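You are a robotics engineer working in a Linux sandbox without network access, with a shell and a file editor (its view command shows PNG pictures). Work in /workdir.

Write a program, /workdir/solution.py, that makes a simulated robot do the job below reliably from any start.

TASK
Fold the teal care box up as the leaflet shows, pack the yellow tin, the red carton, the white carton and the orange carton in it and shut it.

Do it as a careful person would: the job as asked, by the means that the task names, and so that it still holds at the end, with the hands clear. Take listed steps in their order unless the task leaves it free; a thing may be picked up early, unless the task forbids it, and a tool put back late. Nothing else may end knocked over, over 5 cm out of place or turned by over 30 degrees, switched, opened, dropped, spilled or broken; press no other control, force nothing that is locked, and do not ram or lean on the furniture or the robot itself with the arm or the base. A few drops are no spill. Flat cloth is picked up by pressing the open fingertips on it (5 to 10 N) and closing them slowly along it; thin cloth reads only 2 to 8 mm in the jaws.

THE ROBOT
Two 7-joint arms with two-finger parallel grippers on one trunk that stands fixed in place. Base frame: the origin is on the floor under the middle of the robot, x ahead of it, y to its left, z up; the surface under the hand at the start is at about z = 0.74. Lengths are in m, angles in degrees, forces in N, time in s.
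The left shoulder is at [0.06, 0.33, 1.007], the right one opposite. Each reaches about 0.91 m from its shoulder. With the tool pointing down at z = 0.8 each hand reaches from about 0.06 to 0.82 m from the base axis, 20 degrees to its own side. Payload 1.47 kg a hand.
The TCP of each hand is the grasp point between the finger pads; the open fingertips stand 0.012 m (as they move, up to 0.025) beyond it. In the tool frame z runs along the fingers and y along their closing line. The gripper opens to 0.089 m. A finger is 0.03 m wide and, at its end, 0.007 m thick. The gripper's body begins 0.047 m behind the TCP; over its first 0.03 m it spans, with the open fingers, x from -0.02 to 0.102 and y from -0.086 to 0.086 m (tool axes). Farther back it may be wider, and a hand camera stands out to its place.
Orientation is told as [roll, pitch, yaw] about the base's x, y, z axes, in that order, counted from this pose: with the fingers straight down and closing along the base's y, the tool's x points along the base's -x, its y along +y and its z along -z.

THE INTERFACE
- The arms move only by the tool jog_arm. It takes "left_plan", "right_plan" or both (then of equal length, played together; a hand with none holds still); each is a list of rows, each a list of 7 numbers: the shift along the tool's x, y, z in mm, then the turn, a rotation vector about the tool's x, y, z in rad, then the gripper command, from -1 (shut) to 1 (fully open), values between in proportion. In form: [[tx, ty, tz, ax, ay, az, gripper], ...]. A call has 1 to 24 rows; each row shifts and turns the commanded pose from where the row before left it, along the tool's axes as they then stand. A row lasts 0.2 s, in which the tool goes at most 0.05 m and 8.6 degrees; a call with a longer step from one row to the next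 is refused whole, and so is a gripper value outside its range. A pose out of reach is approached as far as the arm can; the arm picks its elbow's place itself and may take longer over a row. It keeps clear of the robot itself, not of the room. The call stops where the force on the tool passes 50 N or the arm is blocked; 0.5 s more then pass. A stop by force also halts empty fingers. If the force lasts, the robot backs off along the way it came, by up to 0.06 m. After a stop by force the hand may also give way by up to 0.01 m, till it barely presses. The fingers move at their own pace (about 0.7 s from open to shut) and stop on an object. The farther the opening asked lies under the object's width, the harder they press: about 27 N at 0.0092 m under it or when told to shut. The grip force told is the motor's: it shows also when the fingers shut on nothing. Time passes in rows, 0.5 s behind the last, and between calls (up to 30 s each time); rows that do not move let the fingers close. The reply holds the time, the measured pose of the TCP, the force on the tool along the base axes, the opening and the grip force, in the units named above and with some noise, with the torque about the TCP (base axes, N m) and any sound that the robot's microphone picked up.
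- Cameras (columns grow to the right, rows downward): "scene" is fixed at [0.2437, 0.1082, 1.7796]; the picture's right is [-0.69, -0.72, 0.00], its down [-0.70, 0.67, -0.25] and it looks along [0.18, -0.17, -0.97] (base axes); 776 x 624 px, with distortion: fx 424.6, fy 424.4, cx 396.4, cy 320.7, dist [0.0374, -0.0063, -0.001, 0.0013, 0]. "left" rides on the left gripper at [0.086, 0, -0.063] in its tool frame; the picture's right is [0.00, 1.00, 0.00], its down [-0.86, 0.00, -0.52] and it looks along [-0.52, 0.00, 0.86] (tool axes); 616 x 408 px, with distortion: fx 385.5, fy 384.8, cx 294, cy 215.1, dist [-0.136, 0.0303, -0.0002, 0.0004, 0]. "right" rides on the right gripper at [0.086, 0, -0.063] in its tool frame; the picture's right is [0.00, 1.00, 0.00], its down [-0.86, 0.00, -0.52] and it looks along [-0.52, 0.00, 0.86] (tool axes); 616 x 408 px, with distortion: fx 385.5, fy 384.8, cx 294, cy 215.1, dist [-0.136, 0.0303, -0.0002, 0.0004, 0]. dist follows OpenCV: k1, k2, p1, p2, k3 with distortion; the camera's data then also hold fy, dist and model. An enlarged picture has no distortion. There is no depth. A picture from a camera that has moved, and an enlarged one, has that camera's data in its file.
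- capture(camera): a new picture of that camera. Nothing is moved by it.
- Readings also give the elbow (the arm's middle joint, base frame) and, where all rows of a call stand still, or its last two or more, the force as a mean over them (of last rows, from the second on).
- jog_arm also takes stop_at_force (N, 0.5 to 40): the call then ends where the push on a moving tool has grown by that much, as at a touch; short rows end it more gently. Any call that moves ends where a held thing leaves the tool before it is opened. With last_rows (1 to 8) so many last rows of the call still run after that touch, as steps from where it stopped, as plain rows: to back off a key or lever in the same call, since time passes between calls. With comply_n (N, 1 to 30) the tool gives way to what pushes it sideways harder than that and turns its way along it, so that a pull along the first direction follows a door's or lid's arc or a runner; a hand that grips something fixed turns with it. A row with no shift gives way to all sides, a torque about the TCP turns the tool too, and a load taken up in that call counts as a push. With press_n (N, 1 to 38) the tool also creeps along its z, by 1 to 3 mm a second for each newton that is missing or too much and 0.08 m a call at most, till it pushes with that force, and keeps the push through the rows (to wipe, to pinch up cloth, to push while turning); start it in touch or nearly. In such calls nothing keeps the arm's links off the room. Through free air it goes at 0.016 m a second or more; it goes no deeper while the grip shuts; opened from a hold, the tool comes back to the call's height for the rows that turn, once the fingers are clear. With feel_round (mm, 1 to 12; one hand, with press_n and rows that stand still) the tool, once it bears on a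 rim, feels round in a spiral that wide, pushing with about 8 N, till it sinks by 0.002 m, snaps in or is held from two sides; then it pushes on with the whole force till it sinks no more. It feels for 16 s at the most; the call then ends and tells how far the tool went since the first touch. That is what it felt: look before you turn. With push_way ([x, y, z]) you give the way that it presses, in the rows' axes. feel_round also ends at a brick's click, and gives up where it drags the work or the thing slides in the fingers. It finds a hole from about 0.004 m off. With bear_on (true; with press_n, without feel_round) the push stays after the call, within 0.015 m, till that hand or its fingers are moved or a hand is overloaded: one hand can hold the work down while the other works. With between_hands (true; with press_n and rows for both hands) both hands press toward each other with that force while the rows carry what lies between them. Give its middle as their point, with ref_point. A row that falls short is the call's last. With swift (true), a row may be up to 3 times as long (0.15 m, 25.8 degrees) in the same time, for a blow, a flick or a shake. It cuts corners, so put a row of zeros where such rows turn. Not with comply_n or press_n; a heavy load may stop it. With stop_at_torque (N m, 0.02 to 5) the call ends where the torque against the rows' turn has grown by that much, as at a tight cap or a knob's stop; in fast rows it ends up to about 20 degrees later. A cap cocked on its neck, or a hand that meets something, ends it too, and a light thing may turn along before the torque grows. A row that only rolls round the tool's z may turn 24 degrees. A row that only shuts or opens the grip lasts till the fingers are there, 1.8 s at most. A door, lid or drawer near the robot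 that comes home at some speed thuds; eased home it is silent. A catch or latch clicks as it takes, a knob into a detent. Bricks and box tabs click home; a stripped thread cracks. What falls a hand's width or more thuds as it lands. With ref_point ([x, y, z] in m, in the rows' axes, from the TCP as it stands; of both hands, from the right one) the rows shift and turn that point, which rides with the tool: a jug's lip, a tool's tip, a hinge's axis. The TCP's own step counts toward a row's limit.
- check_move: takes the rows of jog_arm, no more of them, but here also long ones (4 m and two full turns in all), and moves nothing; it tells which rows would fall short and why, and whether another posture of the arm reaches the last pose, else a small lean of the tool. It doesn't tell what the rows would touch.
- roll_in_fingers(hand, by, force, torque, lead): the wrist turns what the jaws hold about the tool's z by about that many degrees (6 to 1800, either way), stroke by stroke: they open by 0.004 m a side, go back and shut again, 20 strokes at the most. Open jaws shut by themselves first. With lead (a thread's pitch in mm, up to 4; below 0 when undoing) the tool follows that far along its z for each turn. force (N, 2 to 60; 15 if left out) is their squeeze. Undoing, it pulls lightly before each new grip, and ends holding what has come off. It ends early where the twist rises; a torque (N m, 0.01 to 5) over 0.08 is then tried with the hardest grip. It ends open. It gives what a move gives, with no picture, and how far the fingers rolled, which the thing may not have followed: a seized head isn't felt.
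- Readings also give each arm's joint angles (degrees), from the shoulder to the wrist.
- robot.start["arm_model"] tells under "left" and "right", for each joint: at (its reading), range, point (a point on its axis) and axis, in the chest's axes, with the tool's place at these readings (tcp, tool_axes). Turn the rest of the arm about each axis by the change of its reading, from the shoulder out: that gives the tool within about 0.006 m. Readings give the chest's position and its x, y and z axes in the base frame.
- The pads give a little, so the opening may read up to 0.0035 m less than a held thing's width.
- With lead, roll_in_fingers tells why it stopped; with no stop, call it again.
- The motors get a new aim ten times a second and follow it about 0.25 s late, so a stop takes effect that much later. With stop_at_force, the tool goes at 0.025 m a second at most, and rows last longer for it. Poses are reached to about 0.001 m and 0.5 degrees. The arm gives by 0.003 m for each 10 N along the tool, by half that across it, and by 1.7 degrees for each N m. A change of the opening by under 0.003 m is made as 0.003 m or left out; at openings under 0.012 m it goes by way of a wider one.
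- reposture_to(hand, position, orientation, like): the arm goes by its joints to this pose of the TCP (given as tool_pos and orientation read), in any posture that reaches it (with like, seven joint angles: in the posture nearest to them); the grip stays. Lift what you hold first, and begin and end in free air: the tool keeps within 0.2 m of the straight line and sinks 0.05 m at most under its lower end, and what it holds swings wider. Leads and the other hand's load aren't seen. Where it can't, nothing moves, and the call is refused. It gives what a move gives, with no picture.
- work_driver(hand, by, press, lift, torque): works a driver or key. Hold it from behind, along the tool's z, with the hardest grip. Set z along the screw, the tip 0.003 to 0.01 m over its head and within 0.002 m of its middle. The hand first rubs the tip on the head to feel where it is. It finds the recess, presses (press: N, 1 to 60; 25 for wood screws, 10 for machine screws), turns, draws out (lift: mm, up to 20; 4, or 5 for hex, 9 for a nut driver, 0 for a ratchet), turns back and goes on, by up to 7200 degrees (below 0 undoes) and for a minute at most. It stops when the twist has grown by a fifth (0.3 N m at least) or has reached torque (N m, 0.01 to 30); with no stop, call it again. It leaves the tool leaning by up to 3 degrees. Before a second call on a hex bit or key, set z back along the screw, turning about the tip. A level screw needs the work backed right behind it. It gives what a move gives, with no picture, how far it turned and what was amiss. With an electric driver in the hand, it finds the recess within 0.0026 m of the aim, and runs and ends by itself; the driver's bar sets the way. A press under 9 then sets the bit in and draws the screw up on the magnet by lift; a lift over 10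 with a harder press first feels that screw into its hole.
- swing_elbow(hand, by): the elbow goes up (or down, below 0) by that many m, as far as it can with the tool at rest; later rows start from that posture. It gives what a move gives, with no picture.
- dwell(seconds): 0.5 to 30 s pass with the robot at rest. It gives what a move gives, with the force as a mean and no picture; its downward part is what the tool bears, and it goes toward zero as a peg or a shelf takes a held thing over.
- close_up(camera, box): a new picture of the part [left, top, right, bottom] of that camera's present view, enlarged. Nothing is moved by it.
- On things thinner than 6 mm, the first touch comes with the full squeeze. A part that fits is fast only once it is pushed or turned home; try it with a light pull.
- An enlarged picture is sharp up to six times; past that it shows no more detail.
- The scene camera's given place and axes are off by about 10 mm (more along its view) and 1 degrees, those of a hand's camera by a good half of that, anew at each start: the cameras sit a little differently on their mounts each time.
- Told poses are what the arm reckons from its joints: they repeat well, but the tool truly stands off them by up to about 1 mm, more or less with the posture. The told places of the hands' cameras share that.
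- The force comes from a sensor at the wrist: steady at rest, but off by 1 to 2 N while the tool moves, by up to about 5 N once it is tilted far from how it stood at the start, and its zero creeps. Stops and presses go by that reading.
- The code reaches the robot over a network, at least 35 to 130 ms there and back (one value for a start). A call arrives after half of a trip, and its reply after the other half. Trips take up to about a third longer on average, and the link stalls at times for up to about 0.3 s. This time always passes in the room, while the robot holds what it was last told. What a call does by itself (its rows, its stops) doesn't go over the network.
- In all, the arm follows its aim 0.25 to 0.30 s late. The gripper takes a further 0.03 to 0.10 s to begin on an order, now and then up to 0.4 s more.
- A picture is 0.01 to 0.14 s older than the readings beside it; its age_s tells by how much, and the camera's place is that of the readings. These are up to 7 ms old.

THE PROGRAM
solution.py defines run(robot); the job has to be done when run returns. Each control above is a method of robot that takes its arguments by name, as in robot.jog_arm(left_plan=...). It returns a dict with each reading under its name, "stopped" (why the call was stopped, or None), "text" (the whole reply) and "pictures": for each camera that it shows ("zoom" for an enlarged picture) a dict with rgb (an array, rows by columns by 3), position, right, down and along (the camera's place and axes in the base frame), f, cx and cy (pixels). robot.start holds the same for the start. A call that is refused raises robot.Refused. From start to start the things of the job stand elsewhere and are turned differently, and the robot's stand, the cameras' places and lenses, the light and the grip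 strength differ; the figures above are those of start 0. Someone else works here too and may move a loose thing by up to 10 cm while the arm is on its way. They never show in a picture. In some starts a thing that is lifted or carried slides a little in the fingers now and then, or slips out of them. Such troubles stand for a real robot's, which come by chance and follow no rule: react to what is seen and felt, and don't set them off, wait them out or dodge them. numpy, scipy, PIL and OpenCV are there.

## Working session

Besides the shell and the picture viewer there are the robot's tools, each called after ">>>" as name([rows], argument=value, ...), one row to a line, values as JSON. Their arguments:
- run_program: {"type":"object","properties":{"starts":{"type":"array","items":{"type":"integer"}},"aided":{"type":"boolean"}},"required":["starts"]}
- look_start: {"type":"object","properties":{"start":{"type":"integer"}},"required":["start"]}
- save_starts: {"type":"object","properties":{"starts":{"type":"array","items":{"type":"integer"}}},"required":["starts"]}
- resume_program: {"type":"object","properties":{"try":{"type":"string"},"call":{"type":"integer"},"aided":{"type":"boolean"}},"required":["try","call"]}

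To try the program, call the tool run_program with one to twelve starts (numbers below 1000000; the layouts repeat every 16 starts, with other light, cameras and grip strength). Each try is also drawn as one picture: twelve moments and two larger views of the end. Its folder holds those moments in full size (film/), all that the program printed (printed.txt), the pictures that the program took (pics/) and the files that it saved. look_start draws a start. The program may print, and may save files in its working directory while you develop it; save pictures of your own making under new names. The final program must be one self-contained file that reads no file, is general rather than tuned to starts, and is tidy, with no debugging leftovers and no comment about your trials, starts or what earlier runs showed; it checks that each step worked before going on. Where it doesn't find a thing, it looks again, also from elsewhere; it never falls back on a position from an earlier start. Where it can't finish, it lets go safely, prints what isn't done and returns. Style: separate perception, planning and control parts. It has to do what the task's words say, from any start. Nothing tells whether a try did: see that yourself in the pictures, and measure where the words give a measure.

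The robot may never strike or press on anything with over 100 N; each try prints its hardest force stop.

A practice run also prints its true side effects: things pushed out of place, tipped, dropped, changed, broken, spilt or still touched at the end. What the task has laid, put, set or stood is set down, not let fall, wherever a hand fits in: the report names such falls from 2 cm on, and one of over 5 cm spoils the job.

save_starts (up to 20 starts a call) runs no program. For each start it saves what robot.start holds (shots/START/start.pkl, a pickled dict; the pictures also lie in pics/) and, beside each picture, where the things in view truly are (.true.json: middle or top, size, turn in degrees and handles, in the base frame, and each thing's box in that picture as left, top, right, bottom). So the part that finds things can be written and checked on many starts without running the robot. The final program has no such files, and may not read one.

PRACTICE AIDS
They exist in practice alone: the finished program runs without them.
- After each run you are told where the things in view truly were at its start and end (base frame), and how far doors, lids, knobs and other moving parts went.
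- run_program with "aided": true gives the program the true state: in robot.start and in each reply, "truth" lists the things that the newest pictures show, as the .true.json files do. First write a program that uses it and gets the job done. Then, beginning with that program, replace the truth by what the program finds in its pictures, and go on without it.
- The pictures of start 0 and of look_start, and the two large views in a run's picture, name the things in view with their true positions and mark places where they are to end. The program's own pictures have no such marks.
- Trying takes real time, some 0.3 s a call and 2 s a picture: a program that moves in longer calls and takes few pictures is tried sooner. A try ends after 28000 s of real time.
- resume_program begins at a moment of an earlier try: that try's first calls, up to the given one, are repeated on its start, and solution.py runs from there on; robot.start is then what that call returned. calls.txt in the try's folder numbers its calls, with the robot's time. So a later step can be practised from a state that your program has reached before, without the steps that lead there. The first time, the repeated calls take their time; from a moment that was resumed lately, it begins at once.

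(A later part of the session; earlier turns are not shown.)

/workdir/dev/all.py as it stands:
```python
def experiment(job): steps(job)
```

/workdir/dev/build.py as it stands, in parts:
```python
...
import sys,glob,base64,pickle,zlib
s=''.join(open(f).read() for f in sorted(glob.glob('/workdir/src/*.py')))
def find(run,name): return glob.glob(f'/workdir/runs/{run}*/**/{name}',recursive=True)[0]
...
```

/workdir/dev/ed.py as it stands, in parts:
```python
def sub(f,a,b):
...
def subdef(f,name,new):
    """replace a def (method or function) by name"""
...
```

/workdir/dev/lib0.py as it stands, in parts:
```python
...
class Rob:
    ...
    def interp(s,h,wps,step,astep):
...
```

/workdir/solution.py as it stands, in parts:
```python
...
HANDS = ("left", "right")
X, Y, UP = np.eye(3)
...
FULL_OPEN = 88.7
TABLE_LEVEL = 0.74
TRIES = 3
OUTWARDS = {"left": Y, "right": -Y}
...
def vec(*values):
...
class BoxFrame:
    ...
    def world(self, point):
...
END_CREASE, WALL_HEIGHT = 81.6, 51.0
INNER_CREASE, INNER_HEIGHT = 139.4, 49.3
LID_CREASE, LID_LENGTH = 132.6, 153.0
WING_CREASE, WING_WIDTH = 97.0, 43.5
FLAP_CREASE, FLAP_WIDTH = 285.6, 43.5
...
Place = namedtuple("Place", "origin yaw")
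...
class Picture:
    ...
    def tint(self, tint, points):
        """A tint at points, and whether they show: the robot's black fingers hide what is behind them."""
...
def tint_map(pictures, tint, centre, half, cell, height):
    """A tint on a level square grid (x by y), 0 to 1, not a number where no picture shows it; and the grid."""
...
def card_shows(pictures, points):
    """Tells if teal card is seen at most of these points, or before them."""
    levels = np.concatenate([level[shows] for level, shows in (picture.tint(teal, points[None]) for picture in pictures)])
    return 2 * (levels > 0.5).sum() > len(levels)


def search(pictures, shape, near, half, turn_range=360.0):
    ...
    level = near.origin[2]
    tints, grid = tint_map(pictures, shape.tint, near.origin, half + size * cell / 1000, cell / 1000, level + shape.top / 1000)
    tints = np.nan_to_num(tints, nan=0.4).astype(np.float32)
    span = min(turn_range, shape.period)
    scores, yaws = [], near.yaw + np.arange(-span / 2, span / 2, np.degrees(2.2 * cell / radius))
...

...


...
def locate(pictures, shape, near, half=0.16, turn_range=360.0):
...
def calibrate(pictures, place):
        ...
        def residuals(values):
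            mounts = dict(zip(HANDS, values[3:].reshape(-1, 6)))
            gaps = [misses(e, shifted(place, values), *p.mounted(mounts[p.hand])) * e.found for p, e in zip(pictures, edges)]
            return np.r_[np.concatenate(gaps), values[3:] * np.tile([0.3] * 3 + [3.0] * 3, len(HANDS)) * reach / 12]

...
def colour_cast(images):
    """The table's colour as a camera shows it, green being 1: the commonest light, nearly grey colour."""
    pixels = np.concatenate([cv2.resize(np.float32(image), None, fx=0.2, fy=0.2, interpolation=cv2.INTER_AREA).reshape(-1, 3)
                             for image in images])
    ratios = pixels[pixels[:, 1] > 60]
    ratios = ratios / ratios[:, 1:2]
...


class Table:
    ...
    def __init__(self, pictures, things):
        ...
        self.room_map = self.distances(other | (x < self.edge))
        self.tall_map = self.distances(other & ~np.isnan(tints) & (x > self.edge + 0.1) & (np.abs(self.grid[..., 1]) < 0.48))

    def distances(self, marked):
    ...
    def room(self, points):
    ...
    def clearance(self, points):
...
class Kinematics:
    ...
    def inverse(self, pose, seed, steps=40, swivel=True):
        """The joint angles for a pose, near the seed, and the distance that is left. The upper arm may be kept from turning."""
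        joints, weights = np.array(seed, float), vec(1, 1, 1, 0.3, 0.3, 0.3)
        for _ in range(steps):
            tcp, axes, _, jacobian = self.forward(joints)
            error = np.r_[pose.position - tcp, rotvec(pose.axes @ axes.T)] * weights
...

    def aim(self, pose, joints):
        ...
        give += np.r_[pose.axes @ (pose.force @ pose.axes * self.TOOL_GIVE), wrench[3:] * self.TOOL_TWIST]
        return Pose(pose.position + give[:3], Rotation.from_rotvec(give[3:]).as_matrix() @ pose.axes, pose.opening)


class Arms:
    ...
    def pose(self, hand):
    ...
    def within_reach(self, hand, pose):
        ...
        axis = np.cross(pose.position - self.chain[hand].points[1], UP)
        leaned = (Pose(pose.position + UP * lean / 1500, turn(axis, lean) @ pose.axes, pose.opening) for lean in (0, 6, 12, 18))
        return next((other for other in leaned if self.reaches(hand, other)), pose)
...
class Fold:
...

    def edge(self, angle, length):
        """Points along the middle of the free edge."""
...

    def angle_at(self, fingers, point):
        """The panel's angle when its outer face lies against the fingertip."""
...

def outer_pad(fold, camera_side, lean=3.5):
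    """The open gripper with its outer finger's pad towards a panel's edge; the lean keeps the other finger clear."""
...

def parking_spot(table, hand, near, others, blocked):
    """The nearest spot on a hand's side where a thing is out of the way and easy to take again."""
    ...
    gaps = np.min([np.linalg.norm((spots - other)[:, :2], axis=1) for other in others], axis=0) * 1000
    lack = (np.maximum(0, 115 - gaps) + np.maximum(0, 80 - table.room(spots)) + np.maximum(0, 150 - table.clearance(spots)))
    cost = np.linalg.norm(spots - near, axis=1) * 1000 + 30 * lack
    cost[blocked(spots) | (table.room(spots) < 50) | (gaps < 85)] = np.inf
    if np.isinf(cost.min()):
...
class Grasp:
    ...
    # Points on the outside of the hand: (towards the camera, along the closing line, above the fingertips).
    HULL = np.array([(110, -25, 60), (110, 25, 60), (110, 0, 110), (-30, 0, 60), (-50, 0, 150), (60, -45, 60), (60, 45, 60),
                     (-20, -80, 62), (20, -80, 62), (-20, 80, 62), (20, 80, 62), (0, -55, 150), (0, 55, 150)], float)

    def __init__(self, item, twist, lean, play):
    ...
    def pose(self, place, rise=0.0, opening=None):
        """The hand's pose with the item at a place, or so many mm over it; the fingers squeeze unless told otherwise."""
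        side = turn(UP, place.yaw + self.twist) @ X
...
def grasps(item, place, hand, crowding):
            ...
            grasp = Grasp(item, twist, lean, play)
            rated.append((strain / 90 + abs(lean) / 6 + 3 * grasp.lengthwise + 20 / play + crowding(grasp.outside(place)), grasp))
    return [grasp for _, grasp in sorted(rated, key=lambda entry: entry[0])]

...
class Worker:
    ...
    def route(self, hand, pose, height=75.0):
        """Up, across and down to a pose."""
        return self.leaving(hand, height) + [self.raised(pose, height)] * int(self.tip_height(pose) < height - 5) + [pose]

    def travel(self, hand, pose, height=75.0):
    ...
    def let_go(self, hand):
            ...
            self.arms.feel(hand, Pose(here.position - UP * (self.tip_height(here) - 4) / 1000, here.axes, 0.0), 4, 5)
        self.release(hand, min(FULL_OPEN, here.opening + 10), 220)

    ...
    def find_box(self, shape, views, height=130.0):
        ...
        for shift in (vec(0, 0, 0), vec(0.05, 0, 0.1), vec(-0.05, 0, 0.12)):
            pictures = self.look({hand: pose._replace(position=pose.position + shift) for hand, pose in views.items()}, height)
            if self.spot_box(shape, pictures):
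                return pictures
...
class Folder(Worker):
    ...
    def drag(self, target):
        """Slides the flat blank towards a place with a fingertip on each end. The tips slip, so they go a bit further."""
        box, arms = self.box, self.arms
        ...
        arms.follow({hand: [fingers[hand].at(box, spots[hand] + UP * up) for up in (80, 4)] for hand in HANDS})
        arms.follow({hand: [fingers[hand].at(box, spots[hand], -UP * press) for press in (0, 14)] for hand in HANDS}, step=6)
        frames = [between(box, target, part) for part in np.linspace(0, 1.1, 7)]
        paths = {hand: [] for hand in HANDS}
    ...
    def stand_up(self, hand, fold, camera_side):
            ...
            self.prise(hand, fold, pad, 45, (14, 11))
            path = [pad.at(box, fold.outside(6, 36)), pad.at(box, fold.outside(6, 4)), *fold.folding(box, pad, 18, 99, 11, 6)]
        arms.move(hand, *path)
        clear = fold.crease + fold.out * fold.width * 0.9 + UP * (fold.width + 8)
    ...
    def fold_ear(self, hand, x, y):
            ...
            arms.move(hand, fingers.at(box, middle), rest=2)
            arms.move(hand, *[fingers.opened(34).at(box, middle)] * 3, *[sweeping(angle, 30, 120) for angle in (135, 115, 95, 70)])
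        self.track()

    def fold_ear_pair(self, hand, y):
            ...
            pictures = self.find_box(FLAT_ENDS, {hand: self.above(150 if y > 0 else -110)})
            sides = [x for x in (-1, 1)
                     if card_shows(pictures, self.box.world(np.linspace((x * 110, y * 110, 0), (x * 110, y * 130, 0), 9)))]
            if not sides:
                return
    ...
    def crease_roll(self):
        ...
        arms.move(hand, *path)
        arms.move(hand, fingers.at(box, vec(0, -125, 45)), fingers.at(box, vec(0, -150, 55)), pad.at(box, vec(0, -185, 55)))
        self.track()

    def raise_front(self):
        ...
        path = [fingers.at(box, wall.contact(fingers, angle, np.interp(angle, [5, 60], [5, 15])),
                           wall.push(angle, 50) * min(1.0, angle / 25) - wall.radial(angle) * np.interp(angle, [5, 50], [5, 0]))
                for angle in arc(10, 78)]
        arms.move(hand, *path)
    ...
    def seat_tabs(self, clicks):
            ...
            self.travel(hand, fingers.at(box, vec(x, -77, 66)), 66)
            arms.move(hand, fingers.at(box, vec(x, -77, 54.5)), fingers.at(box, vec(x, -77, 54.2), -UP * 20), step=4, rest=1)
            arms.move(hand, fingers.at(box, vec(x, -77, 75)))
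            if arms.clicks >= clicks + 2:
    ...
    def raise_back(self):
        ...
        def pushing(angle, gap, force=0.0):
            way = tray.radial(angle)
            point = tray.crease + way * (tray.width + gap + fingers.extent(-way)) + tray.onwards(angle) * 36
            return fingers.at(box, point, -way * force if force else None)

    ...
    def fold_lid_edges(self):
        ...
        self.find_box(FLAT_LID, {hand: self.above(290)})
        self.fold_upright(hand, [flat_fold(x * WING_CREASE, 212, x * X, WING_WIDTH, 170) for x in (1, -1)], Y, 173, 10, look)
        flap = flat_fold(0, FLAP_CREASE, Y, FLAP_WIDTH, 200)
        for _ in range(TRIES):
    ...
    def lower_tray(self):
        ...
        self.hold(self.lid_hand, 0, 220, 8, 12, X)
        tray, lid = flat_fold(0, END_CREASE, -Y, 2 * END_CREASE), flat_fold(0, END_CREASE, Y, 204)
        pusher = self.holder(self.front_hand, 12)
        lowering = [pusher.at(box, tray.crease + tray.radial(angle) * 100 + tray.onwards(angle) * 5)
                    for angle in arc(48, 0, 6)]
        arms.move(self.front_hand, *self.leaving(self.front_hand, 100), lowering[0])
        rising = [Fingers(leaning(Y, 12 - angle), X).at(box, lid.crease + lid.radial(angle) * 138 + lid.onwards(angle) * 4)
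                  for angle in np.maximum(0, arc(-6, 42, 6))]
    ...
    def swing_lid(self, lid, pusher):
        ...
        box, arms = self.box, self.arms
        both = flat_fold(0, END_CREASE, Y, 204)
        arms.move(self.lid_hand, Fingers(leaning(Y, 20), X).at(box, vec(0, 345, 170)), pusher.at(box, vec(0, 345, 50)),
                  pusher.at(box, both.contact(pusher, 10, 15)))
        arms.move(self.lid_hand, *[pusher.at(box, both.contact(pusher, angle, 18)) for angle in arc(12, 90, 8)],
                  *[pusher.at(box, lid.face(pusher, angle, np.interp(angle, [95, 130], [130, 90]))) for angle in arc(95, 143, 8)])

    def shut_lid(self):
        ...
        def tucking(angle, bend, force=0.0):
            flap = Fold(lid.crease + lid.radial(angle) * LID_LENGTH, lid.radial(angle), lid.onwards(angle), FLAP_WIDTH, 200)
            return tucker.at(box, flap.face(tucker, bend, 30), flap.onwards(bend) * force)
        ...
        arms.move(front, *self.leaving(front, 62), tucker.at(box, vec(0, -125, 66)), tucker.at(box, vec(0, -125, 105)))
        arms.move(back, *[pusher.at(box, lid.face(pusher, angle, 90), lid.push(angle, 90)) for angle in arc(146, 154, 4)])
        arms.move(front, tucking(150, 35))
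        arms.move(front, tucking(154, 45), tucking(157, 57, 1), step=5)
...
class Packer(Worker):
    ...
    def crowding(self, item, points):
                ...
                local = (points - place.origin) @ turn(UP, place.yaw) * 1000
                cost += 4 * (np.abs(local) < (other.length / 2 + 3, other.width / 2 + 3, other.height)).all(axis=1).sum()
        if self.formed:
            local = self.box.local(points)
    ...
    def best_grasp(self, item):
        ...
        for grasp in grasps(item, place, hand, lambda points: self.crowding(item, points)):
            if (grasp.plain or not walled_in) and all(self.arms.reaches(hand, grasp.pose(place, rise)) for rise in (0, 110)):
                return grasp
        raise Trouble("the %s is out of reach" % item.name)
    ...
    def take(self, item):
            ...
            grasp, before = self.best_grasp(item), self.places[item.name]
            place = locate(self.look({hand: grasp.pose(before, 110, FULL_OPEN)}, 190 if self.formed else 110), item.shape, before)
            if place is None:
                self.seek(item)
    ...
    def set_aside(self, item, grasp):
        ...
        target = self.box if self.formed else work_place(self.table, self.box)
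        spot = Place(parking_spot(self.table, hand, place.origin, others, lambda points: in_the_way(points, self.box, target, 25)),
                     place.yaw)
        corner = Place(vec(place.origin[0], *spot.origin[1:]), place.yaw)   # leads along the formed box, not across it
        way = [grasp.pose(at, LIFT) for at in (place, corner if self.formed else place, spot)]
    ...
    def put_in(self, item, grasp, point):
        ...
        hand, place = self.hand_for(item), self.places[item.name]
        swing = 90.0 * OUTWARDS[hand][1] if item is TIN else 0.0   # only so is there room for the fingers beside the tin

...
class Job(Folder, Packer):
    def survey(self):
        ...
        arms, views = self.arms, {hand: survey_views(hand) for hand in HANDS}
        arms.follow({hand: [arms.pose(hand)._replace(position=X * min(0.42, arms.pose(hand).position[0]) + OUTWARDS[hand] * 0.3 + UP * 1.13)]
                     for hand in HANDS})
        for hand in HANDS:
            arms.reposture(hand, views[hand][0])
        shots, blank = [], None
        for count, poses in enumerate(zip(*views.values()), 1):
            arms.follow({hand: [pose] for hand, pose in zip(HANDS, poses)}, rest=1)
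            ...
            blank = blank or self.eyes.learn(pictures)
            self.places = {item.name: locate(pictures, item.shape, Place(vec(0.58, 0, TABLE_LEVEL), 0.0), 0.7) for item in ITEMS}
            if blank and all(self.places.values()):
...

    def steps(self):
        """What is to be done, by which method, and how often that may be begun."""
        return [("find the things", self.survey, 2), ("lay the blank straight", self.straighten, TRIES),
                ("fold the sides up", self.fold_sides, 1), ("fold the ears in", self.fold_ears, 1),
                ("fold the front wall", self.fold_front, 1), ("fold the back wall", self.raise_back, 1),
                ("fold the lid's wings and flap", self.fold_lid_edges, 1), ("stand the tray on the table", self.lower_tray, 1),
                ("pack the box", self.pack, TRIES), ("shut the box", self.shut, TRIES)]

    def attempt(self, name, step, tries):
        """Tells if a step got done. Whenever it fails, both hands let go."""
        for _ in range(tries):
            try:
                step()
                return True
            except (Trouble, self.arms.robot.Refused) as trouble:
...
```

```bash
cd /workdir; grep -n "angle_at\|INNER_CREASE\|LID_CREASE" dev/harness.py dev/all.py dev/off.py; cat > /tmp/t.py <<'E'
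exec(open('/workdir/dev/ed.py').read())
sub('a_','''INNER_CREASE, INNER_HEIGHT = 139.4, 49.3
LID_CREASE, LID_LENGTH = 132.6, 153.0
''','''LID_LENGTH = 153.0
''')
subdef('d_','angle_at','')
sub('b_','''    levels = np.concatenate([level[shows] for level, shows in (picture.tint(teal, points[None]) for picture in pictures)])
''','''    tints = [picture.tint(teal, points[None]) for picture in pictures]
    levels = np.concatenate([level[shows] for level, shows in tints])
''')
sub('b_','''    tints, grid = tint_map(pictures, shape.tint, near.origin, half + size * cell / 1000, cell / 1000, level + shape.top / 1000)
''','''    tints, grid = tint_map(pictures, shape.tint, near.origin, half + size * cell / 1000, cell / 1000,
                           level + shape.top / 1000)
''')
sub('b_','''* e.found for p, e in zip(pictures, edges)]''','''* e.found
                    for p, e in zip(pictures, edges)]''')
sub('b_','''    pixels = np.concatenate([cv2.resize(np.float32(image), None, fx=0.2, fy=0.2, interpolation=cv2.INTER_AREA).reshape(-1, 3)
                             for image in images])
''','''    small = [cv2.resize(np.float32(image), None, fx=0.2, fy=0.2, interpolation=cv2.INTER_AREA) for image in images]
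    pixels = np.concatenate(small).reshape(-1, 3)
''')
sub('b_','''        self.tall_map = self.distances(other & ~np.isnan(tints) & (x > self.edge + 0.1) & (np.abs(self.grid[..., 1]) < 0.48))
''','''        work_area = (x > self.edge + 0.1) & (np.abs(self.grid[..., 1]) < 0.48)
        self.tall_map = self.distances(other & ~np.isnan(tints) & work_area)
''')
sub('c_','''"""The joint angles for a pose, near the seed, and the distance that is left. The upper arm may be kept from turning."""''',
 '''"""The joint angles for a pose, near the seed, and the distance that is left.

        Without `swivel` the upper arm is kept from turning about itself.
        """''')
sub('c_','''pose.opening) for lean in (0, 6, 12, 18))''','''pose.opening)
                  for lean in (0, 6, 12, 18))''')
sub('d_','''    lack = (np.maximum(0, 115 - gaps) + np.maximum(0, 80 - table.room(spots)) + np.maximum(0, 150 - table.clearance(spots)))
''','''    lack = np.maximum(0, [115 - gaps, 80 - table.room(spots), 150 - table.clearance(spots)]).sum(axis=0)
''')
sub('d_','''(-50, 0, 150), (60, -45, 60), (60, 45, 60),
                     (-20, -80, 62), (20, -80, 62), (-20, 80, 62), (20, 80, 62), (0, -55, 150), (0, 55, 150)], float)''',
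'''(-50, 0, 150), (60, -45, 60),
                     (60, 45, 60), (-20, -80, 62), (20, -80, 62), (-20, 80, 62), (20, 80, 62), (0, -55, 150),
                     (0, 55, 150)], float)''')
sub('d_','''or so many mm over it; the fingers squeeze unless told otherwise."""''','''or so many mm over it. Unless opened, the fingers squeeze."""''')
sub('d_','''            rated.append((strain / 90 + abs(lean) / 6 + 3 * grasp.lengthwise + 20 / play + crowding(grasp.outside(place)), grasp))
''','''            cost = strain / 90 + abs(lean) / 6 + 3 * grasp.lengthwise + 20 / play + crowding(grasp.outside(place))
            rated.append((cost, grasp))
''')
sub('e_','''        return self.leaving(hand, height) + [self.raised(pose, height)] * int(self.tip_height(pose) < height - 5) + [pose]
''','''        over = [self.raised(pose, height)] if self.tip_height(pose) < height - 5 else []
        return self.leaving(hand, height) + over + [pose]
''')
sub('e_','''            pictures = self.look({hand: pose._replace(position=pose.position + shift) for hand, pose in views.items()}, height)
''','''            moved = {hand: pose._replace(position=pose.position + shift) for hand, pose in views.items()}
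            pictures = self.look(moved, height)
''')
sub('e_','here.opening + 10), 220)','here.opening + 10), 260)')
sub('f_','''The tips slip, so they go a bit further."""''','''The tips slip, so they overshoot."""''')
sub('f_','''for press in (0, 14)] for hand in HANDS}, step=6)''','''for press in (0, 14)]
                     for hand in HANDS}, step=6)''')
sub('f_','''pad.at(box, fold.outside(6, 4)), *fold.folding(box, pad, 18, 99, 11, 6)]''','''pad.at(box, fold.outside(6, 4)),
                    *fold.folding(box, pad, 18, 99, 11, 6)]''')
sub('f_','''.at(box, middle)] * 3, *[sweeping(angle, 30, 120)''','''.at(box, middle)] * 3,
                      *[sweeping(angle, 30, 120)''')
sub('f_','''            sides = [x for x in (-1, 1)
                     if card_shows(pictures, self.box.world(np.linspace((x * 110, y * 110, 0), (x * 110, y * 130, 0), 9)))]
''','''            beside = np.linspace((110, 110, 0), (110, 130, 0), 9)
            sides = [x for x in (-1, 1) if card_shows(pictures, self.box.world(beside * (x, y, 1)))]
''')
sub('f_','''vec(0, -150, 55)), pad.at(box, vec(0, -185, 55)))''','''vec(0, -150, 55)),
                  pad.at(box, vec(0, -185, 55)))''')
sub('f_','''min(1.0, angle / 25) - wall.radial(angle)''','''min(1.0, angle / 25)
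                           - wall.radial(angle)''')
sub('f_','''vec(x, -77, 54.2), -UP * 20), step=4, rest=1)''','''vec(x, -77, 54.2), -UP * 20),
                      step=4, rest=1)''')
sub('f_','''        self.fold_upright(hand, [flat_fold(x * WING_CREASE, 212, x * X, WING_WIDTH, 170) for x in (1, -1)], Y, 173, 10, look)
''','''        wings = [flat_fold(x * WING_CREASE, 212, x * X, WING_WIDTH, 170) for x in (1, -1)]
        self.fold_upright(hand, wings, Y, 173, 10, look)
''')
sub('f_','''        tray, lid = flat_fold(0, END_CREASE, -Y, 2 * END_CREASE), flat_fold(0, END_CREASE, Y, 204)
''','''        tray = flat_fold(0, END_CREASE, -Y, 2 * END_CREASE)
''')
sub('f_','''        lowering = [pusher.at(box, tray.crease + tray.radial(angle) * 100 + tray.onwards(angle) * 5)
                    for angle in arc(48, 0, 6)]
''','''        lowering = [pusher.at(box, tray.over(angle, 100, 5)) for angle in arc(48, 0, 6)]
''')
sub('f_','''.at(box, lid.crease + lid.radial(angle) * 138 + lid.onwards(angle) * 4)''','''.at(box, BACK_AND_LID.over(angle, 138, 4))''')
sub('f_','''            point = tray.crease + way * (tray.width + gap + fingers.extent(-way)) + tray.onwards(angle) * 36
''','''            point = tray.over(angle, tray.width + gap + fingers.extent(-way), 36)
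''')
sub('d_','''    def edge(self, angle, length):''','''    def over(self, angle, radius, height):
        """A point so far from the crease and so high over the middle of the card, on its inner side."""
        return self.crease + self.radial(angle) * radius + self.onwards(angle) * height

    def edge(self, angle, length):''')
sub('d_','''def outer_pad(''','''BACK_AND_LID = flat_fold(0, END_CREASE, Y, WALL_HEIGHT + LID_LENGTH)   # while their crease is still straight


def outer_pad(''')
sub('f_','''        both = flat_fold(0, END_CREASE, Y, 204)
''','')
sub('f_','''pusher.at(box, both.contact(pusher, 10, 15)))
        arms.move(self.lid_hand, *[pusher.at(box, both.contact(pusher, angle, 18)) for angle in arc(12, 90, 8)],
                  *[pusher.at(box, lid.face(pusher, angle, np.interp(angle, [95, 130], [130, 90]))) for angle in arc(95, 143, 8)])
''','''pusher.at(box, BACK_AND_LID.contact(pusher, 10, 15)))
        points = [BACK_AND_LID.contact(pusher, angle, 18) for angle in arc(12, 90, 8)]
        points += [lid.face(pusher, angle, np.interp(angle, [95, 130], [130, 90])) for angle in arc(95, 143, 8)]
        arms.move(self.lid_hand, *[pusher.at(box, point) for point in points])
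''')
sub('f_','''Fold(lid.crease + lid.radial(angle) * LID_LENGTH, lid.radial''','''Fold(lid.over(angle, LID_LENGTH, 0), lid.radial''')
sub('f_','''lid.push(angle, 90)) for angle in arc(146, 154, 4)])''','''lid.push(angle, 90))
                          for angle in arc(146, 154, 4)])''')
sub('g_','''                cost += 4 * (np.abs(local) < (other.length / 2 + 3, other.width / 2 + 3, other.height)).all(axis=1).sum()
''','''                bounds = other.length / 2 + 3, other.width / 2 + 3, other.height
                cost += 4 * (np.abs(local) < bounds).all(axis=1).sum()
''')
sub('g_','''            if (grasp.plain or not walled_in) and all(self.arms.reaches(hand, grasp.pose(place, rise)) for rise in (0, 110)):
''','''            fits = grasp.plain or not walled_in
            if fits and all(self.arms.reaches(hand, grasp.pose(place, rise)) for rise in (0, 110)):
''')
sub('g_','''            place = locate(self.look({hand: grasp.pose(before, 110, FULL_OPEN)}, 190 if self.formed else 110), item.shape, before)
''','''            pictures = self.look({hand: grasp.pose(before, 110, FULL_OPEN)}, 190 if self.formed else 110)
            place = locate(pictures, item.shape, before)
''')
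sub('g_','''        spot = Place(parking_spot(self.table, hand, place.origin, others, lambda points: in_the_way(points, self.box, target, 25)),
                     place.yaw)
''','''        spot = Place(parking_spot(self.table, hand, place.origin, others, self.box, target), place.yaw)
''')
sub('d_','def parking_spot(table, hand, near, others, blocked):','def parking_spot(table, hand, near, others, blank, target):')
sub('d_','cost[blocked(spots) |','cost[in_the_way(spots, blank, target, 25) |')
sub('g_','# only so is there room for the fingers beside the tin','# leaves room for the fingers beside the tin')
sub('h_','''        arms.follow({hand: [arms.pose(hand)._replace(position=X * min(0.42, arms.pose(hand).position[0]) + OUTWARDS[hand] * 0.3 + UP * 1.13)]
                     for hand in HANDS})
''','''        apart = {hand: X * min(0.42, arms.pose(hand).position[0]) + OUTWARDS[hand] * 0.3 + UP * 1.13 for hand in HANDS}
        arms.follow({hand: [arms.pose(hand)._replace(position=apart[hand])] for hand in HANDS})
''')
sub('h_','''        shots, blank = [], None
''','''        shots, blank, middle = [], None, Place(vec(0.58, 0, TABLE_LEVEL), 0.0)
''')
sub('h_','item.shape, Place(vec(0.58, 0, TABLE_LEVEL), 0.0), 0.7)','item.shape, middle, 0.7)')
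subdef('h_','steps','''
    def steps(self):
        """What is to be done, by which method, and how often that may be begun."""
        return [("find the things", self.survey, 2),
                ("lay the blank straight", self.straighten, TRIES),
                ("fold the sides up", self.fold_sides, 1),
                ("fold the ears in", self.fold_ears, 1),
                ("fold the front wall", self.fold_front, 1),
                ("fold the back wall", self.raise_back, 1),
                ("fold the lid's wings and flap", self.fold_lid_edges, 1),
                ("stand the tray on the table", self.lower_tray, 1),
                ("pack the box", self.pack, TRIES),
                ("shut the box", self.shut, TRIES)]
''')
import glob,re
fs=sorted(glob.glob('/workdir/src/*.py'))
for k,f in enumerate(fs):
    s=open(f).read().strip('\n')+'\n'
    s=re.sub(r'\n{4,}','\n\n\n',s)
    open(f,'w').write(('\n\n' if k else '')+s)
E
python3 /tmp/t.py; awk 'length>120{print FILENAME": "FNR": "length": "$0}' src/*.py; python3 dev/build.py final; wc solution.py; grep -n -B3 -A3 "^def arc" solution.py
```

```text
 1699 10247 86123 solution.py
759-                for a in arc(first, last)]
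760-
761-
762:def arc(first, last, step=9.0):
763-    return np.linspace(first, last, int(np.ceil(abs(last - first) / step)) + 1)
764-
765-
```

>>> run_program(starts=[53,59,60,61,62,63])

```text
start 53: the program ran to its end; ended at 477 s after 278 calls; force stops 0; side effects: none; picture: runs/077_start53/film.png
truly, at the start (base frame, m): teal care box middle [0.457, -0.02, 0.741], turned 33.0 degrees; yellow tin middle [0.618, 0.363, 0.75], turned -50.0 degrees; teal care box inside top [0.456, -0.019, 0.743], turned 33.0 degrees; red carton middle [0.634, 0.24, 0.75], turned -156.0 degrees; white carton middle [0.446, -0.386, 0.749], turned -40.0 degrees; orange carton middle [0.451, -0.491, 0.75], turned 157.0 degrees; teal care box left front ear middle [0.409, -0.18, 0.741], turned to -0.0 degrees (shut 90.0, open 0.0); teal care box wall top middle [0.531, -0.135, 0.741], turned to -0.0 degrees (shut 90.0, open 0.0); teal care box front wall middle [0.515, -0.11, 0.741], turned to -0.0 degrees (shut 90.0, open 0.0); teal care box left side middle [0.35, -0.09, 0.741], turned to 0.0 degrees (shut 90.0, open 0.0); teal care box inner wall middle [0.546, -0.158, 0.741], turned to -0.0 degrees (shut 90.0, open 0.0); teal care box right back ear middle [0.505, 0.138, 0.741], turned to 0.0 degrees (shut 90.0, open 0.0); teal care box back wall middle [0.398, 0.07, 0.741], turned to -0.0 degrees (shut 90.0, open 0.0); teal care box right lid wing middle [0.439, 0.221, 0.741], turned to 0.0 degrees (shut 90.0, open 0.0); teal care box lid middle [0.343, 0.155, 0.741], turned to -0.0 degrees (shut 90.0, open 0.0); teal care box right side middle [0.563, 0.049, 0.741], turned to 0.0 degrees (shut 90.0, open 0.0)
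truly, at the end (base frame, m): teal care box wall top middle [0.423, -0.154, 0.792], turned to 91.1 degrees (shut 90.0, open 0.0); teal care box front wall middle [0.423, -0.158, 0.767], turned to 89.5 degrees (shut 90.0, open 0.0); teal care box inner wall middle [0.423, -0.151, 0.767], turned to 89.4 degrees (shut 90.0, open 0.0); teal care box lid flap middle [0.423, -0.147, 0.769], turned to 85.2 degrees (shut 90.0, open 0.0); teal care box lid middle [0.422, -0.069, 0.791], turned to 93.2 degrees (shut 90.0, open 0.0); teal care box back wall middle [0.422, 0.007, 0.767], turned to 87.6 degrees (shut 90.0, open 0.0); teal care box right lid wing middle [0.519, -0.071, 0.772], turned to 91.4 degrees (shut 90.0, open 0.0); teal care box left lid wing middle [0.326, -0.072, 0.772], turned to 91.1 degrees (shut 90.0, open 0.0); teal care box right side middle [0.524, -0.075, 0.767], turned to 89.8 degrees (shut 90.0, open 0.0); teal care box left side middle [0.321, -0.076, 0.767], turned to 89.9 degrees (shut 90.0, open 0.0)
truly, parts that move: teal care box left front ear turns from 90 (shut) to 0 (open) degrees: -0 at the start, -78.8 to 147.9 on the way, 89.6 at the end; teal care box wall top turns from 90 (shut) to 0 (open) degrees: -0 at the start, -0.2 to 112.2 on the way, 91.1 at the end; teal care box front wall turns from 90 (shut) to 0 (open) degrees: -0 at the start, -0 to 90.6 on the way, 89.5 at the end; teal care box left side turns from 90 (shut) to 0 (open) degrees: 0 at the start, 0 to 161.7 on the way, 89.9 at the end; teal care box inner wall turns from 90 (shut) to 0 (open) degrees: -0 at the start, -0 to 110.7 on the way, 89.4 at the end; teal care box right back ear turns from 90 (shut) to 0 (open) degrees: 0 at the start, -77.4 to 172 on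 the way, 89.5 at the end; teal care box back wall turns from 90 (shut) to 0 (open) degrees: -0 at the start, -0.1 to 90.5 on the way, 87.6 at the end; teal care box right lid wing turns from 90 (shut) to 0 (open) degrees: 0 at the start, 0 to 172 on the way, 91.4 at the end
The box is folded, packed and shut.

start 59: the program ran to its end; ended at 543 s after 310 calls; force stops 0; side effects: none; picture: runs/077_start59/film.png
truly, at the start (base frame, m): teal care box middle [0.494, -0.001, 0.741], turned 17.0 degrees; yellow tin middle [0.419, 0.446, 0.75], turned 111.0 degrees; teal care box inside top [0.494, 0.001, 0.743], turned 17.0 degrees; red carton middle [0.648, 0.295, 0.75], turned -28.0 degrees; white carton middle [0.503, -0.408, 0.749], turned 113.0 degrees; orange carton middle [0.675, -0.263, 0.75], turned 19.0 degrees; teal care box lid middle [0.432, 0.199, 0.741], turned to -0.0 degrees (shut 90.0, open 0.0); teal care box back wall middle [0.462, 0.102, 0.741], turned to -0.0 degrees (shut 90.0, open 0.0); teal care box left lid wing middle [0.32, 0.168, 0.741], turned to 0.0 degrees (shut 90.0, open 0.0); teal care box lid flap middle [0.403, 0.292, 0.741], turned to 0.0 degrees (shut 90.0, open 0.0); teal care box right lid wing middle [0.543, 0.237, 0.741], turned to 0.0 degrees (shut 90.0, open 0.0); teal care box left back ear middle [0.341, 0.064, 0.741], turned to 0.0 degrees (shut 90.0, open 0.0); teal care box left front ear middle [0.405, -0.141, 0.741], turned to -0.0 degrees (shut 90.0, open 0.0); teal care box right back ear middle [0.584, 0.139, 0.741], turned to 0.0 degrees (shut 90.0, open 0.0); teal care box inner wall middle [0.543, -0.158, 0.741], turned to -0.0 degrees (shut 90.0, open 0.0); teal care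 box wall top middle [0.535, -0.131, 0.741], turned to -0.0 degrees (shut 90.0, open 0.0)
truly, at the end (base frame, m): teal care box middle [0.469, -0.095, 0.741], turned 0.0 degrees; teal care box wall top middle [0.468, -0.174, 0.793], turned to 87.0 degrees (shut 90.0, open 0.0); teal care box front wall middle [0.468, -0.177, 0.767], turned to 89.5 degrees (shut 90.0, open 0.0); teal care box inner wall middle [0.468, -0.17, 0.768], turned to 93.1 degrees (shut 90.0, open 0.0); teal care box lid flap middle [0.468, -0.166, 0.77], turned to 85.8 degrees (shut 90.0, open 0.0); teal care box lid middle [0.469, -0.088, 0.792], turned to 93.0 degrees (shut 90.0, open 0.0); teal care box back wall middle [0.469, -0.013, 0.767], turned to 87.6 degrees (shut 90.0, open 0.0); teal care box left lid wing middle [0.372, -0.091, 0.772], turned to 90.6 degrees (shut 90.0, open 0.0); teal care box right lid wing middle [0.565, -0.091, 0.772], turned to 91.5 degrees (shut 90.0, open 0.0); teal care box left side middle [0.367, -0.095, 0.767], turned to 89.4 degrees (shut 90.0, open 0.0); teal care box right side middle [0.57, -0.096, 0.767], turned to 89.4 degrees (shut 90.0, open 0.0)
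truly, parts that move: teal care box lid turns from 90 (shut) to 0 (open) degrees: -0 at the start, -0.7 to 93 on the way, 93 at the end; teal care box back wall turns from 90 (shut) to 0 (open) degrees: -0 at the start, -0 to 90.5 on the way, 87.6 at the end; teal care box left lid wing turns from 90 (shut) to 0 (open) degrees: 0 at the start, 0 to 172 on the way, 90.6 at the end; teal care box lid flap turns from 90 (shut) to 0 (open) degrees: 0 at the start, -0.1 to 101.3 on the way, 85.8 at the end; teal care box right lid wing turns from 90 (shut) to 0 (open) degrees: 0 at the start, 0 to 172 on the way, 91.5 at the end; teal care box left back ear turns from 90 (shut) to 0 (open) degrees: 0 at the start, -78.9 to 172 on the way, 89.5 at the end; teal care box left front ear turns from 90 (shut) to 0 (open) degrees: -0 at the start, -78.8 to 148.8 on the way, 89.6 at the end; teal care box right back ear turns from 90 (shut) to 0 (open) degrees: 0 at the start, -77.4 to 172 on the way, 89.5 at the end
The box is folded, packed and shut.

start 60: the program ran to its end; ended at 547 s after 304 calls; force stops 1, the hardest at 50 N; side effects: none; picture: runs/077_start60/film.png
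truly, at the start (base frame, m): teal care box middle [0.569, 0.041, 0.741], turned -29.0 degrees; yellow tin middle [0.511, 0.398, 0.75], turned 50.0 degrees; teal care box inside top [0.57, 0.043, 0.743], turned -29.0 degrees; red carton middle [0.632, 0.512, 0.75], turned -71.0 degrees; white carton middle [0.653, -0.297, 0.749], turned 175.0 degrees; orange carton middle [0.51, -0.344, 0.75], turned 59.0 degrees; teal care box left back ear middle [0.511, 0.197, 0.741], turned to 0.0 degrees (shut 90.0, open 0.0); teal care box left lid wing middle [0.571, 0.284, 0.741], turned to 0.0 degrees (shut 90.0, open 0.0); teal care box inner wall middle [0.489, -0.102, 0.741], turned to -0.0 degrees (shut 90.0, open 0.0); teal care box wall top middle [0.503, -0.077, 0.741], turned to -0.0 degrees (shut 90.0, open 0.0); teal care box front wall middle [0.517, -0.052, 0.741], turned to -0.0 degrees (shut 90.0, open 0.0); teal care box left front ear middle [0.406, 0.01, 0.741], turned to -0.0 degrees (shut 90.0, open 0.0); teal care box left side middle [0.458, 0.104, 0.741], turned to 0.0 degrees (shut 90.0, open 0.0); teal care box right front ear middle [0.628, -0.114, 0.741], turned to -0.0 degrees (shut 90.0, open 0.0); teal care box back wall middle [0.622, 0.135, 0.741], turned to -0.0 degrees (shut 90.0, open 0.0); teal care box lid middle [0.671, 0.224, 0.741], turned to 0.0 degrees (shut 90.0, open 0.0)
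truly, at the end (base frame, m): teal care box middle [0.518, -0.101, 0.741], turned 0.0 degrees; teal care box inside top [0.518, -0.099, 0.743], turned 0.0 degrees; teal care box wall top middle [0.518, -0.18, 0.793], turned to 86.0 degrees (shut 90.0, open 0.0); teal care box front wall middle [0.518, -0.183, 0.767], turned to 89.4 degrees (shut 90.0, open 0.0); teal care box inner wall middle [0.518, -0.176, 0.768], turned to 93.3 degrees (shut 90.0, open 0.0); teal care box lid flap middle [0.518, -0.171, 0.766], turned to 85.4 degrees (shut 90.0, open 0.0); teal care box lid middle [0.518, -0.094, 0.79], turned to 94.2 degrees (shut 90.0, open 0.0); teal care box back wall middle [0.518, -0.018, 0.767], turned to 87.6 degrees (shut 90.0, open 0.0); teal care box right lid wing middle [0.614, -0.097, 0.77], turned to 91.8 degrees (shut 90.0, open 0.0); teal care box left lid wing middle [0.421, -0.096, 0.77], turned to 90.4 degrees (shut 90.0, open 0.0); teal care box left side middle [0.416, -0.101, 0.767], turned to 89.6 degrees (shut 90.0, open 0.0); teal care box right side middle [0.62, -0.101, 0.767], turned to 89.6 degrees (shut 90.0, open 0.0)
truly, parts that move: teal care box left back ear turns from 90 (shut) to 0 (open) degrees: 0 at the start, -78.8 to 172 on the way, 89.6 at the end; teal care box left lid wing turns from 90 (shut) to 0 (open) degrees: 0 at the start, 0 to 172 on the way, 90.4 at the end; teal care box inner wall turns from 90 (shut) to 0 (open) degrees: -0 at the start, -0 to 109.7 on the way, 93.3 at the end; teal care box wall top turns from 90 (shut) to 0 (open) degrees: -0 at the start, -0.2 to 113.9 on the way, 86 at the end; teal care box front wall turns from 90 (shut) to 0 (open) degrees: -0 at the start, -0 to 90.5 on the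 way, 89.4 at the end; teal care box left front ear turns from 90 (shut) to 0 (open) degrees: -0 at the start, -78.9 to 147.8 on the way, 89.6 at the end; teal care box left side turns from 90 (shut) to 0 (open) degrees: 0 at the start, 0 to 161.6 on the way, 89.6 at the end; teal care box right front ear turns from 90 (shut) to 0 (open) degrees: -0 at the start, -77.6 to 148.3 on the way, 89.6 at the end
The box is folded, packed and shut.

start 61: the program ran to its end; ended at 542 s after 318 calls; force stops 0; side effects: none; picture: runs/077_start61/film.png
truly, at the start (base frame, m): teal care box middle [0.624, 0.199, 0.741], turned 146.0 degrees; yellow tin middle [0.583, 0.621, 0.75], turned -154.0 degrees; teal care box inside top [0.623, 0.198, 0.743], turned 146.0 degrees; red carton middle [0.658, 0.482, 0.75], turned -110.0 degrees; white carton middle [0.55, -0.195, 0.749], turned 100.0 degrees; orange carton middle [0.586, -0.286, 0.75], turned -154.0 degrees; teal care box lid flap middle [0.452, -0.055, 0.741], turned to 0.0 degrees (shut 90.0, open 0.0); teal care box right side middle [0.519, 0.271, 0.741], turned to 0.0 degrees (shut 90.0, open 0.0); teal care box lid middle [0.507, 0.026, 0.741], turned to -0.0 degrees (shut 90.0, open 0.0); teal care box right front ear middle [0.58, 0.36, 0.741], turned to -0.0 degrees (shut 90.0, open 0.0); teal care box right lid wing middle [0.408, 0.089, 0.741], turned to 0.0 degrees (shut 90.0, open 0.0); teal care box left lid wing middle [0.601, -0.042, 0.741], turned to 0.0 degrees (shut 90.0, open 0.0); teal care box right back ear middle [0.459, 0.182, 0.741], turned to 0.0 degrees (shut 90.0, open 0.0); teal care box back wall middle [0.564, 0.111, 0.741], turned to -0.0 degrees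 (shut 90.0, open 0.0); teal care box left back ear middle [0.669, 0.04, 0.741], turned to 0.0 degrees (shut 90.0, open 0.0); teal care box front wall middle [0.685, 0.288, 0.741], turned to -0.0 degrees (shut 90.0, open 0.0)
truly, at the end (base frame, m): teal care box wall top middle [0.563, 0.175, 0.793], turned to 85.3 degrees (shut 90.0, open 0.0); teal care box front wall middle [0.563, 0.178, 0.767], turned to 89.5 degrees (shut 90.0, open 0.0); teal care box lid flap middle [0.563, 0.167, 0.77], turned to 86.3 degrees (shut 90.0, open 0.0); teal care box inner wall middle [0.563, 0.172, 0.768], turned to 94.4 degrees (shut 90.0, open 0.0); teal care box lid middle [0.565, 0.09, 0.792], turned to 92.9 degrees (shut 90.0, open 0.0); teal care box back wall middle [0.567, 0.014, 0.767], turned to 87.5 degrees (shut 90.0, open 0.0); teal care box right lid wing middle [0.469, 0.09, 0.772], turned to 90.4 degrees (shut 90.0, open 0.0); teal care box left lid wing middle [0.662, 0.095, 0.772], turned to 90.9 degrees (shut 90.0, open 0.0); teal care box right side middle [0.464, 0.094, 0.767], turned to 89.3 degrees (shut 90.0, open 0.0); teal care box left side middle [0.667, 0.099, 0.767], turned to 89.3 degrees (shut 90.0, open 0.0)
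truly, parts that move: teal care box lid flap turns from 90 (shut) to 0 (open) degrees: 0 at the start, -0.1 to 103.1 on the way, 86.3 at the end; teal care box right side turns from 90 (shut) to 0 (open) degrees: 0 at the start, 0 to 161.3 on the way, 89.3 at the end; teal care box lid turns from 90 (shut) to 0 (open) degrees: -0 at the start, -0.8 to 92.9 on the way, 92.9 at the end; teal care box right front ear turns from 90 (shut) to 0 (open) degrees: -0 at the start, -78.6 to 147.6 on the way, 89.6 at the end; teal care box right lid wing turns from 90 (shut) to 0 (open) degrees: 0 at the start, 0 to 172 on the way, 90.4 at the end; teal care box left lid wing turns from 90 (shut) to 0 (open) degrees: 0 at the start, 0 to 172 on the way, 90.9 at the end; teal care box right back ear turns from 90 (shut) to 0 (open) degrees: 0 at the start, -78.6 to 172 on the way, 89.6 at the end; teal care box back wall turns from 90 (shut) to 0 (open) degrees: -0 at the start, -0 to 90.5 on the way, 87.5 at the end
The box is folded, packed and shut.

start 62: the program ran to its end; ended at 488 s after 280 calls; force stops 0; side effects: none; picture: runs/077_start62/film.png
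truly, at the start (base frame, m): teal care box middle [0.508, -0.112, 0.741], turned 14.0 degrees; yellow tin middle [0.352, 0.344, 0.75], turned 138.0 degrees; teal care box inside top [0.508, -0.11, 0.743], turned 14.0 degrees; red carton middle [0.561, 0.279, 0.75], turned -99.0 degrees; white carton middle [0.409, -0.495, 0.749], turned -91.0 degrees; orange carton middle [0.647, -0.476, 0.75], turned -171.0 degrees; teal care box left front ear middle [0.411, -0.247, 0.741], turned to -0.0 degrees (shut 90.0, open 0.0); teal care box lid middle [0.457, 0.091, 0.741], turned to 0.0 degrees (shut 90.0, open 0.0); teal care box front wall middle [0.534, -0.216, 0.741], turned to -0.0 degrees (shut 90.0, open 0.0); teal care box left side middle [0.385, -0.143, 0.741], turned to 0.0 degrees (shut 90.0, open 0.0); teal care box wall top middle [0.541, -0.244, 0.741], turned to -0.0 degrees (shut 90.0, open 0.0); teal care box back wall middle [0.482, -0.008, 0.741], turned to -0.0 degrees (shut 90.0, open 0.0); teal care box inner wall middle [0.548, -0.272, 0.741], turned to -0.0 degrees (shut 90.0, open 0.0); teal care box left lid wing middle [0.343, 0.066, 0.741], turned to 0.0 degrees (shut 90.0, open 0.0); teal care box lid flap middle [0.433, 0.185, 0.741], turned to 0.0 degrees (shut 90.0, open 0.0); teal care box right lid wing middle [0.57, 0.122, 0.741], turned to 0.0 degrees (shut 90.0, open 0.0)
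truly, at the end (base frame, m): teal care box wall top middle [0.425, -0.157, 0.793], turned to 88.3 degrees (shut 90.0, open 0.0); teal care box front wall middle [0.425, -0.16, 0.767], turned to 89.4 degrees (shut 90.0, open 0.0); teal care box inner wall middle [0.425, -0.153, 0.768], turned to 90.9 degrees (shut 90.0, open 0.0); teal care box lid flap middle [0.425, -0.149, 0.767], turned to 85.9 degrees (shut 90.0, open 0.0); teal care box lid middle [0.424, -0.071, 0.791], turned to 93.8 degrees (shut 90.0, open 0.0); teal care box back wall middle [0.423, 0.004, 0.767], turned to 87.6 degrees (shut 90.0, open 0.0); teal care box right lid wing middle [0.521, -0.073, 0.771], turned to 90.3 degrees (shut 90.0, open 0.0); teal care box left lid wing middle [0.327, -0.075, 0.771], turned to 89.7 degrees (shut 90.0, open 0.0); teal care box right side middle [0.526, -0.077, 0.767], turned to 89.7 degrees (shut 90.0, open 0.0); teal care box left side middle [0.323, -0.08, 0.767], turned to 89.8 degrees (shut 90.0, open 0.0)
truly, parts that move: teal care box left front ear turns from 90 (shut) to 0 (open) degrees: -0 at the start, -78.9 to 146.7 on the way, 89.6 at the end; teal care box lid turns from 90 (shut) to 0 (open) degrees: 0 at the start, -0.8 to 93.8 on the way, 93.8 at the end; teal care box front wall turns from 90 (shut) to 0 (open) degrees: -0 at the start, -0 to 90.6 on the way, 89.4 at the end; teal care box left side turns from 90 (shut) to 0 (open) degrees: 0 at the start, 0 to 161.7 on the way, 89.8 at the end; teal care box wall top turns from 90 (shut) to 0 (open) degrees: -0 at the start, -0.2 to 112.7 on the way, 88.3 at the end; teal care box back wall turns from 90 (shut) to 0 (open) degrees: -0 at the start, -0.1 to 90.5 on the way, 87.6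 at the end; teal care box inner wall turns from 90 (shut) to 0 (open) degrees: -0 at the start, -0 to 110.3 on the way, 90.9 at the end; teal care box left lid wing turns from 90 (shut) to 0 (open) degrees: 0 at the start, 0 to 172 on the way, 89.7 at the end
The box is folded, packed and shut.

start 63: the program ran to its end; ended at 594 s after 360 calls; force stops 0; side effects: none; picture: runs/077_start63/film.png
truly, at the start (base frame, m): teal care box middle [0.552, 0.09, 0.741], turned -161.0 degrees; yellow tin middle [0.472, 0.335, 0.75], turned -83.0 degrees; teal care box inside top [0.552, 0.088, 0.743], turned -161.0 degrees; red carton middle [0.713, 0.277, 0.75], turned 124.0 degrees; white carton middle [0.51, -0.281, 0.749], turned -114.0 degrees; orange carton middle [0.658, -0.305, 0.75], turned 112.0 degrees; teal care box right lid wing middle [0.511, -0.149, 0.741], turned to 0.0 degrees (shut 90.0, open 0.0); teal care box lid middle [0.62, -0.108, 0.741], turned to 0.0 degrees (shut 90.0, open 0.0); teal care box right back ear middle [0.466, -0.052, 0.741], turned to 0.0 degrees (shut 90.0, open 0.0); teal care box lid flap middle [0.652, -0.2, 0.741], turned to 0.0 degrees (shut 90.0, open 0.0); teal care box back wall middle [0.587, -0.011, 0.741], turned to -0.0 degrees (shut 90.0, open 0.0); teal care box right front ear middle [0.396, 0.15, 0.741], turned to -0.0 degrees (shut 90.0, open 0.0); teal care box wall top middle [0.507, 0.219, 0.741], turned to -0.0 degrees (shut 90.0, open 0.0); teal care box front wall middle [0.516, 0.191, 0.741], turned to -0.0 degrees (shut 90.0, open 0.0); teal care box inner wall middle [0.498, 0.246, 0.741], turned to -0.0 degrees (shut 90.0, open 0.0); teal care box right side middle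 [0.431, 0.048, 0.741], turned to 0.0 degrees (shut 90.0, open 0.0)
truly, at the end (base frame, m): teal care box middle [0.516, 0.099, 0.741], turned -180.0 degrees; teal care box inside top [0.516, 0.097, 0.743], turned -180.0 degrees; teal care box wall top middle [0.515, 0.178, 0.793], turned to 87.8 degrees (shut 90.0, open 0.0); teal care box front wall middle [0.515, 0.181, 0.767], turned to 89.4 degrees (shut 90.0, open 0.0); teal care box inner wall middle [0.515, 0.174, 0.768], turned to 91.6 degrees (shut 90.0, open 0.0); teal care box lid flap middle [0.515, 0.169, 0.768], turned to 85.9 degrees (shut 90.0, open 0.0); teal care box lid middle [0.516, 0.092, 0.791], turned to 93.6 degrees (shut 90.0, open 0.0); teal care box back wall middle [0.517, 0.016, 0.767], turned to 87.6 degrees (shut 90.0, open 0.0); teal care box left lid wing middle [0.613, 0.096, 0.771], turned to 91.2 degrees (shut 90.0, open 0.0); teal care box right lid wing middle [0.419, 0.094, 0.771], turned to 90.2 degrees (shut 90.0, open 0.0); teal care box left side middle [0.618, 0.1, 0.767], turned to 89.4 degrees (shut 90.0, open 0.0); teal care box right side middle [0.414, 0.098, 0.767], turned to 89.4 degrees (shut 90.0, open 0.0)
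truly, parts that move: teal care box right lid wing turns from 90 (shut) to 0 (open) degrees: 0 at the start, 0 to 172 on the way, 90.2 at the end; teal care box lid turns from 90 (shut) to 0 (open) degrees: 0 at the start, -0.8 to 93.6 on the way, 93.6 at the end; teal care box right back ear turns from 90 (shut) to 0 (open) degrees: 0 at the start, -78.8 to 172 on the way, 89.6 at the end; teal care box lid flap turns from 90 (shut) to 0 (open) degrees: 0 at the start, -0.1 to 101.4 on the way, 85.9 at the end; teal care box back wall turns from 90 (shut) to 0 (open) degrees: -0 at the start, -0.1 to 90.5 on the way, 87.6 at the end; teal care box right front ear turns from 90 (shut) to 0 (open) degrees: -0 at the start, -78.9 to 148.5 on the way, 89.6 at the end; teal care box wall top turns from 90 (shut) to 0 (open) degrees: -0 at the start, -0.1 to 115.3 on the way, 87.8 at the end; teal care box front wall turns from 90 (shut) to 0 (open) degrees: -0 at the start, -0 to 90.5 on the way, 89.4 at the end
The box is folded, packed and shut.
```

```bash
cd /workdir; cp -r src bak/src_077; ls runs/077_start60; cat runs/077_start60/printed.txt; grep -n -i "stop\|force" runs/077_start60/calls.txt | head -20; head -30 runs/077_start60/calls.txt | cut -c1-200
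```

```text
calls.txt
film
film.png
pics
printed.txt
solution.py
The box is folded, packed and shut.
1 1.9 s jog_arm
2 5.6 s reposture_to
3 9.7 s reposture_to
4 10.8 s jog_arm
5 10.9 s capture
6 11.0 s capture
7 13.1 s jog_arm
8 13.2 s capture
9 13.3 s capture
10 16.4 s jog_arm
11 16.5 s capture
12 16.6 s capture
13 18.3 s jog_arm
14 18.4 s capture
15 18.6 s capture
16 25.9 s jog_arm
17 29.0 s jog_arm
18 29.1 s capture
19 30.4 s jog_arm
20 32.1 s jog_arm
21 33.5 s jog_arm
22 35.8 s jog_arm
23 37.4 s jog_arm
24 38.8 s jog_arm
25 39.9 s jog_arm
26 42.4 s jog_arm
27 42.5 s capture
28 45.0 s jog_arm
29 45.1 s capture
30 46.5 s jog_arm
```

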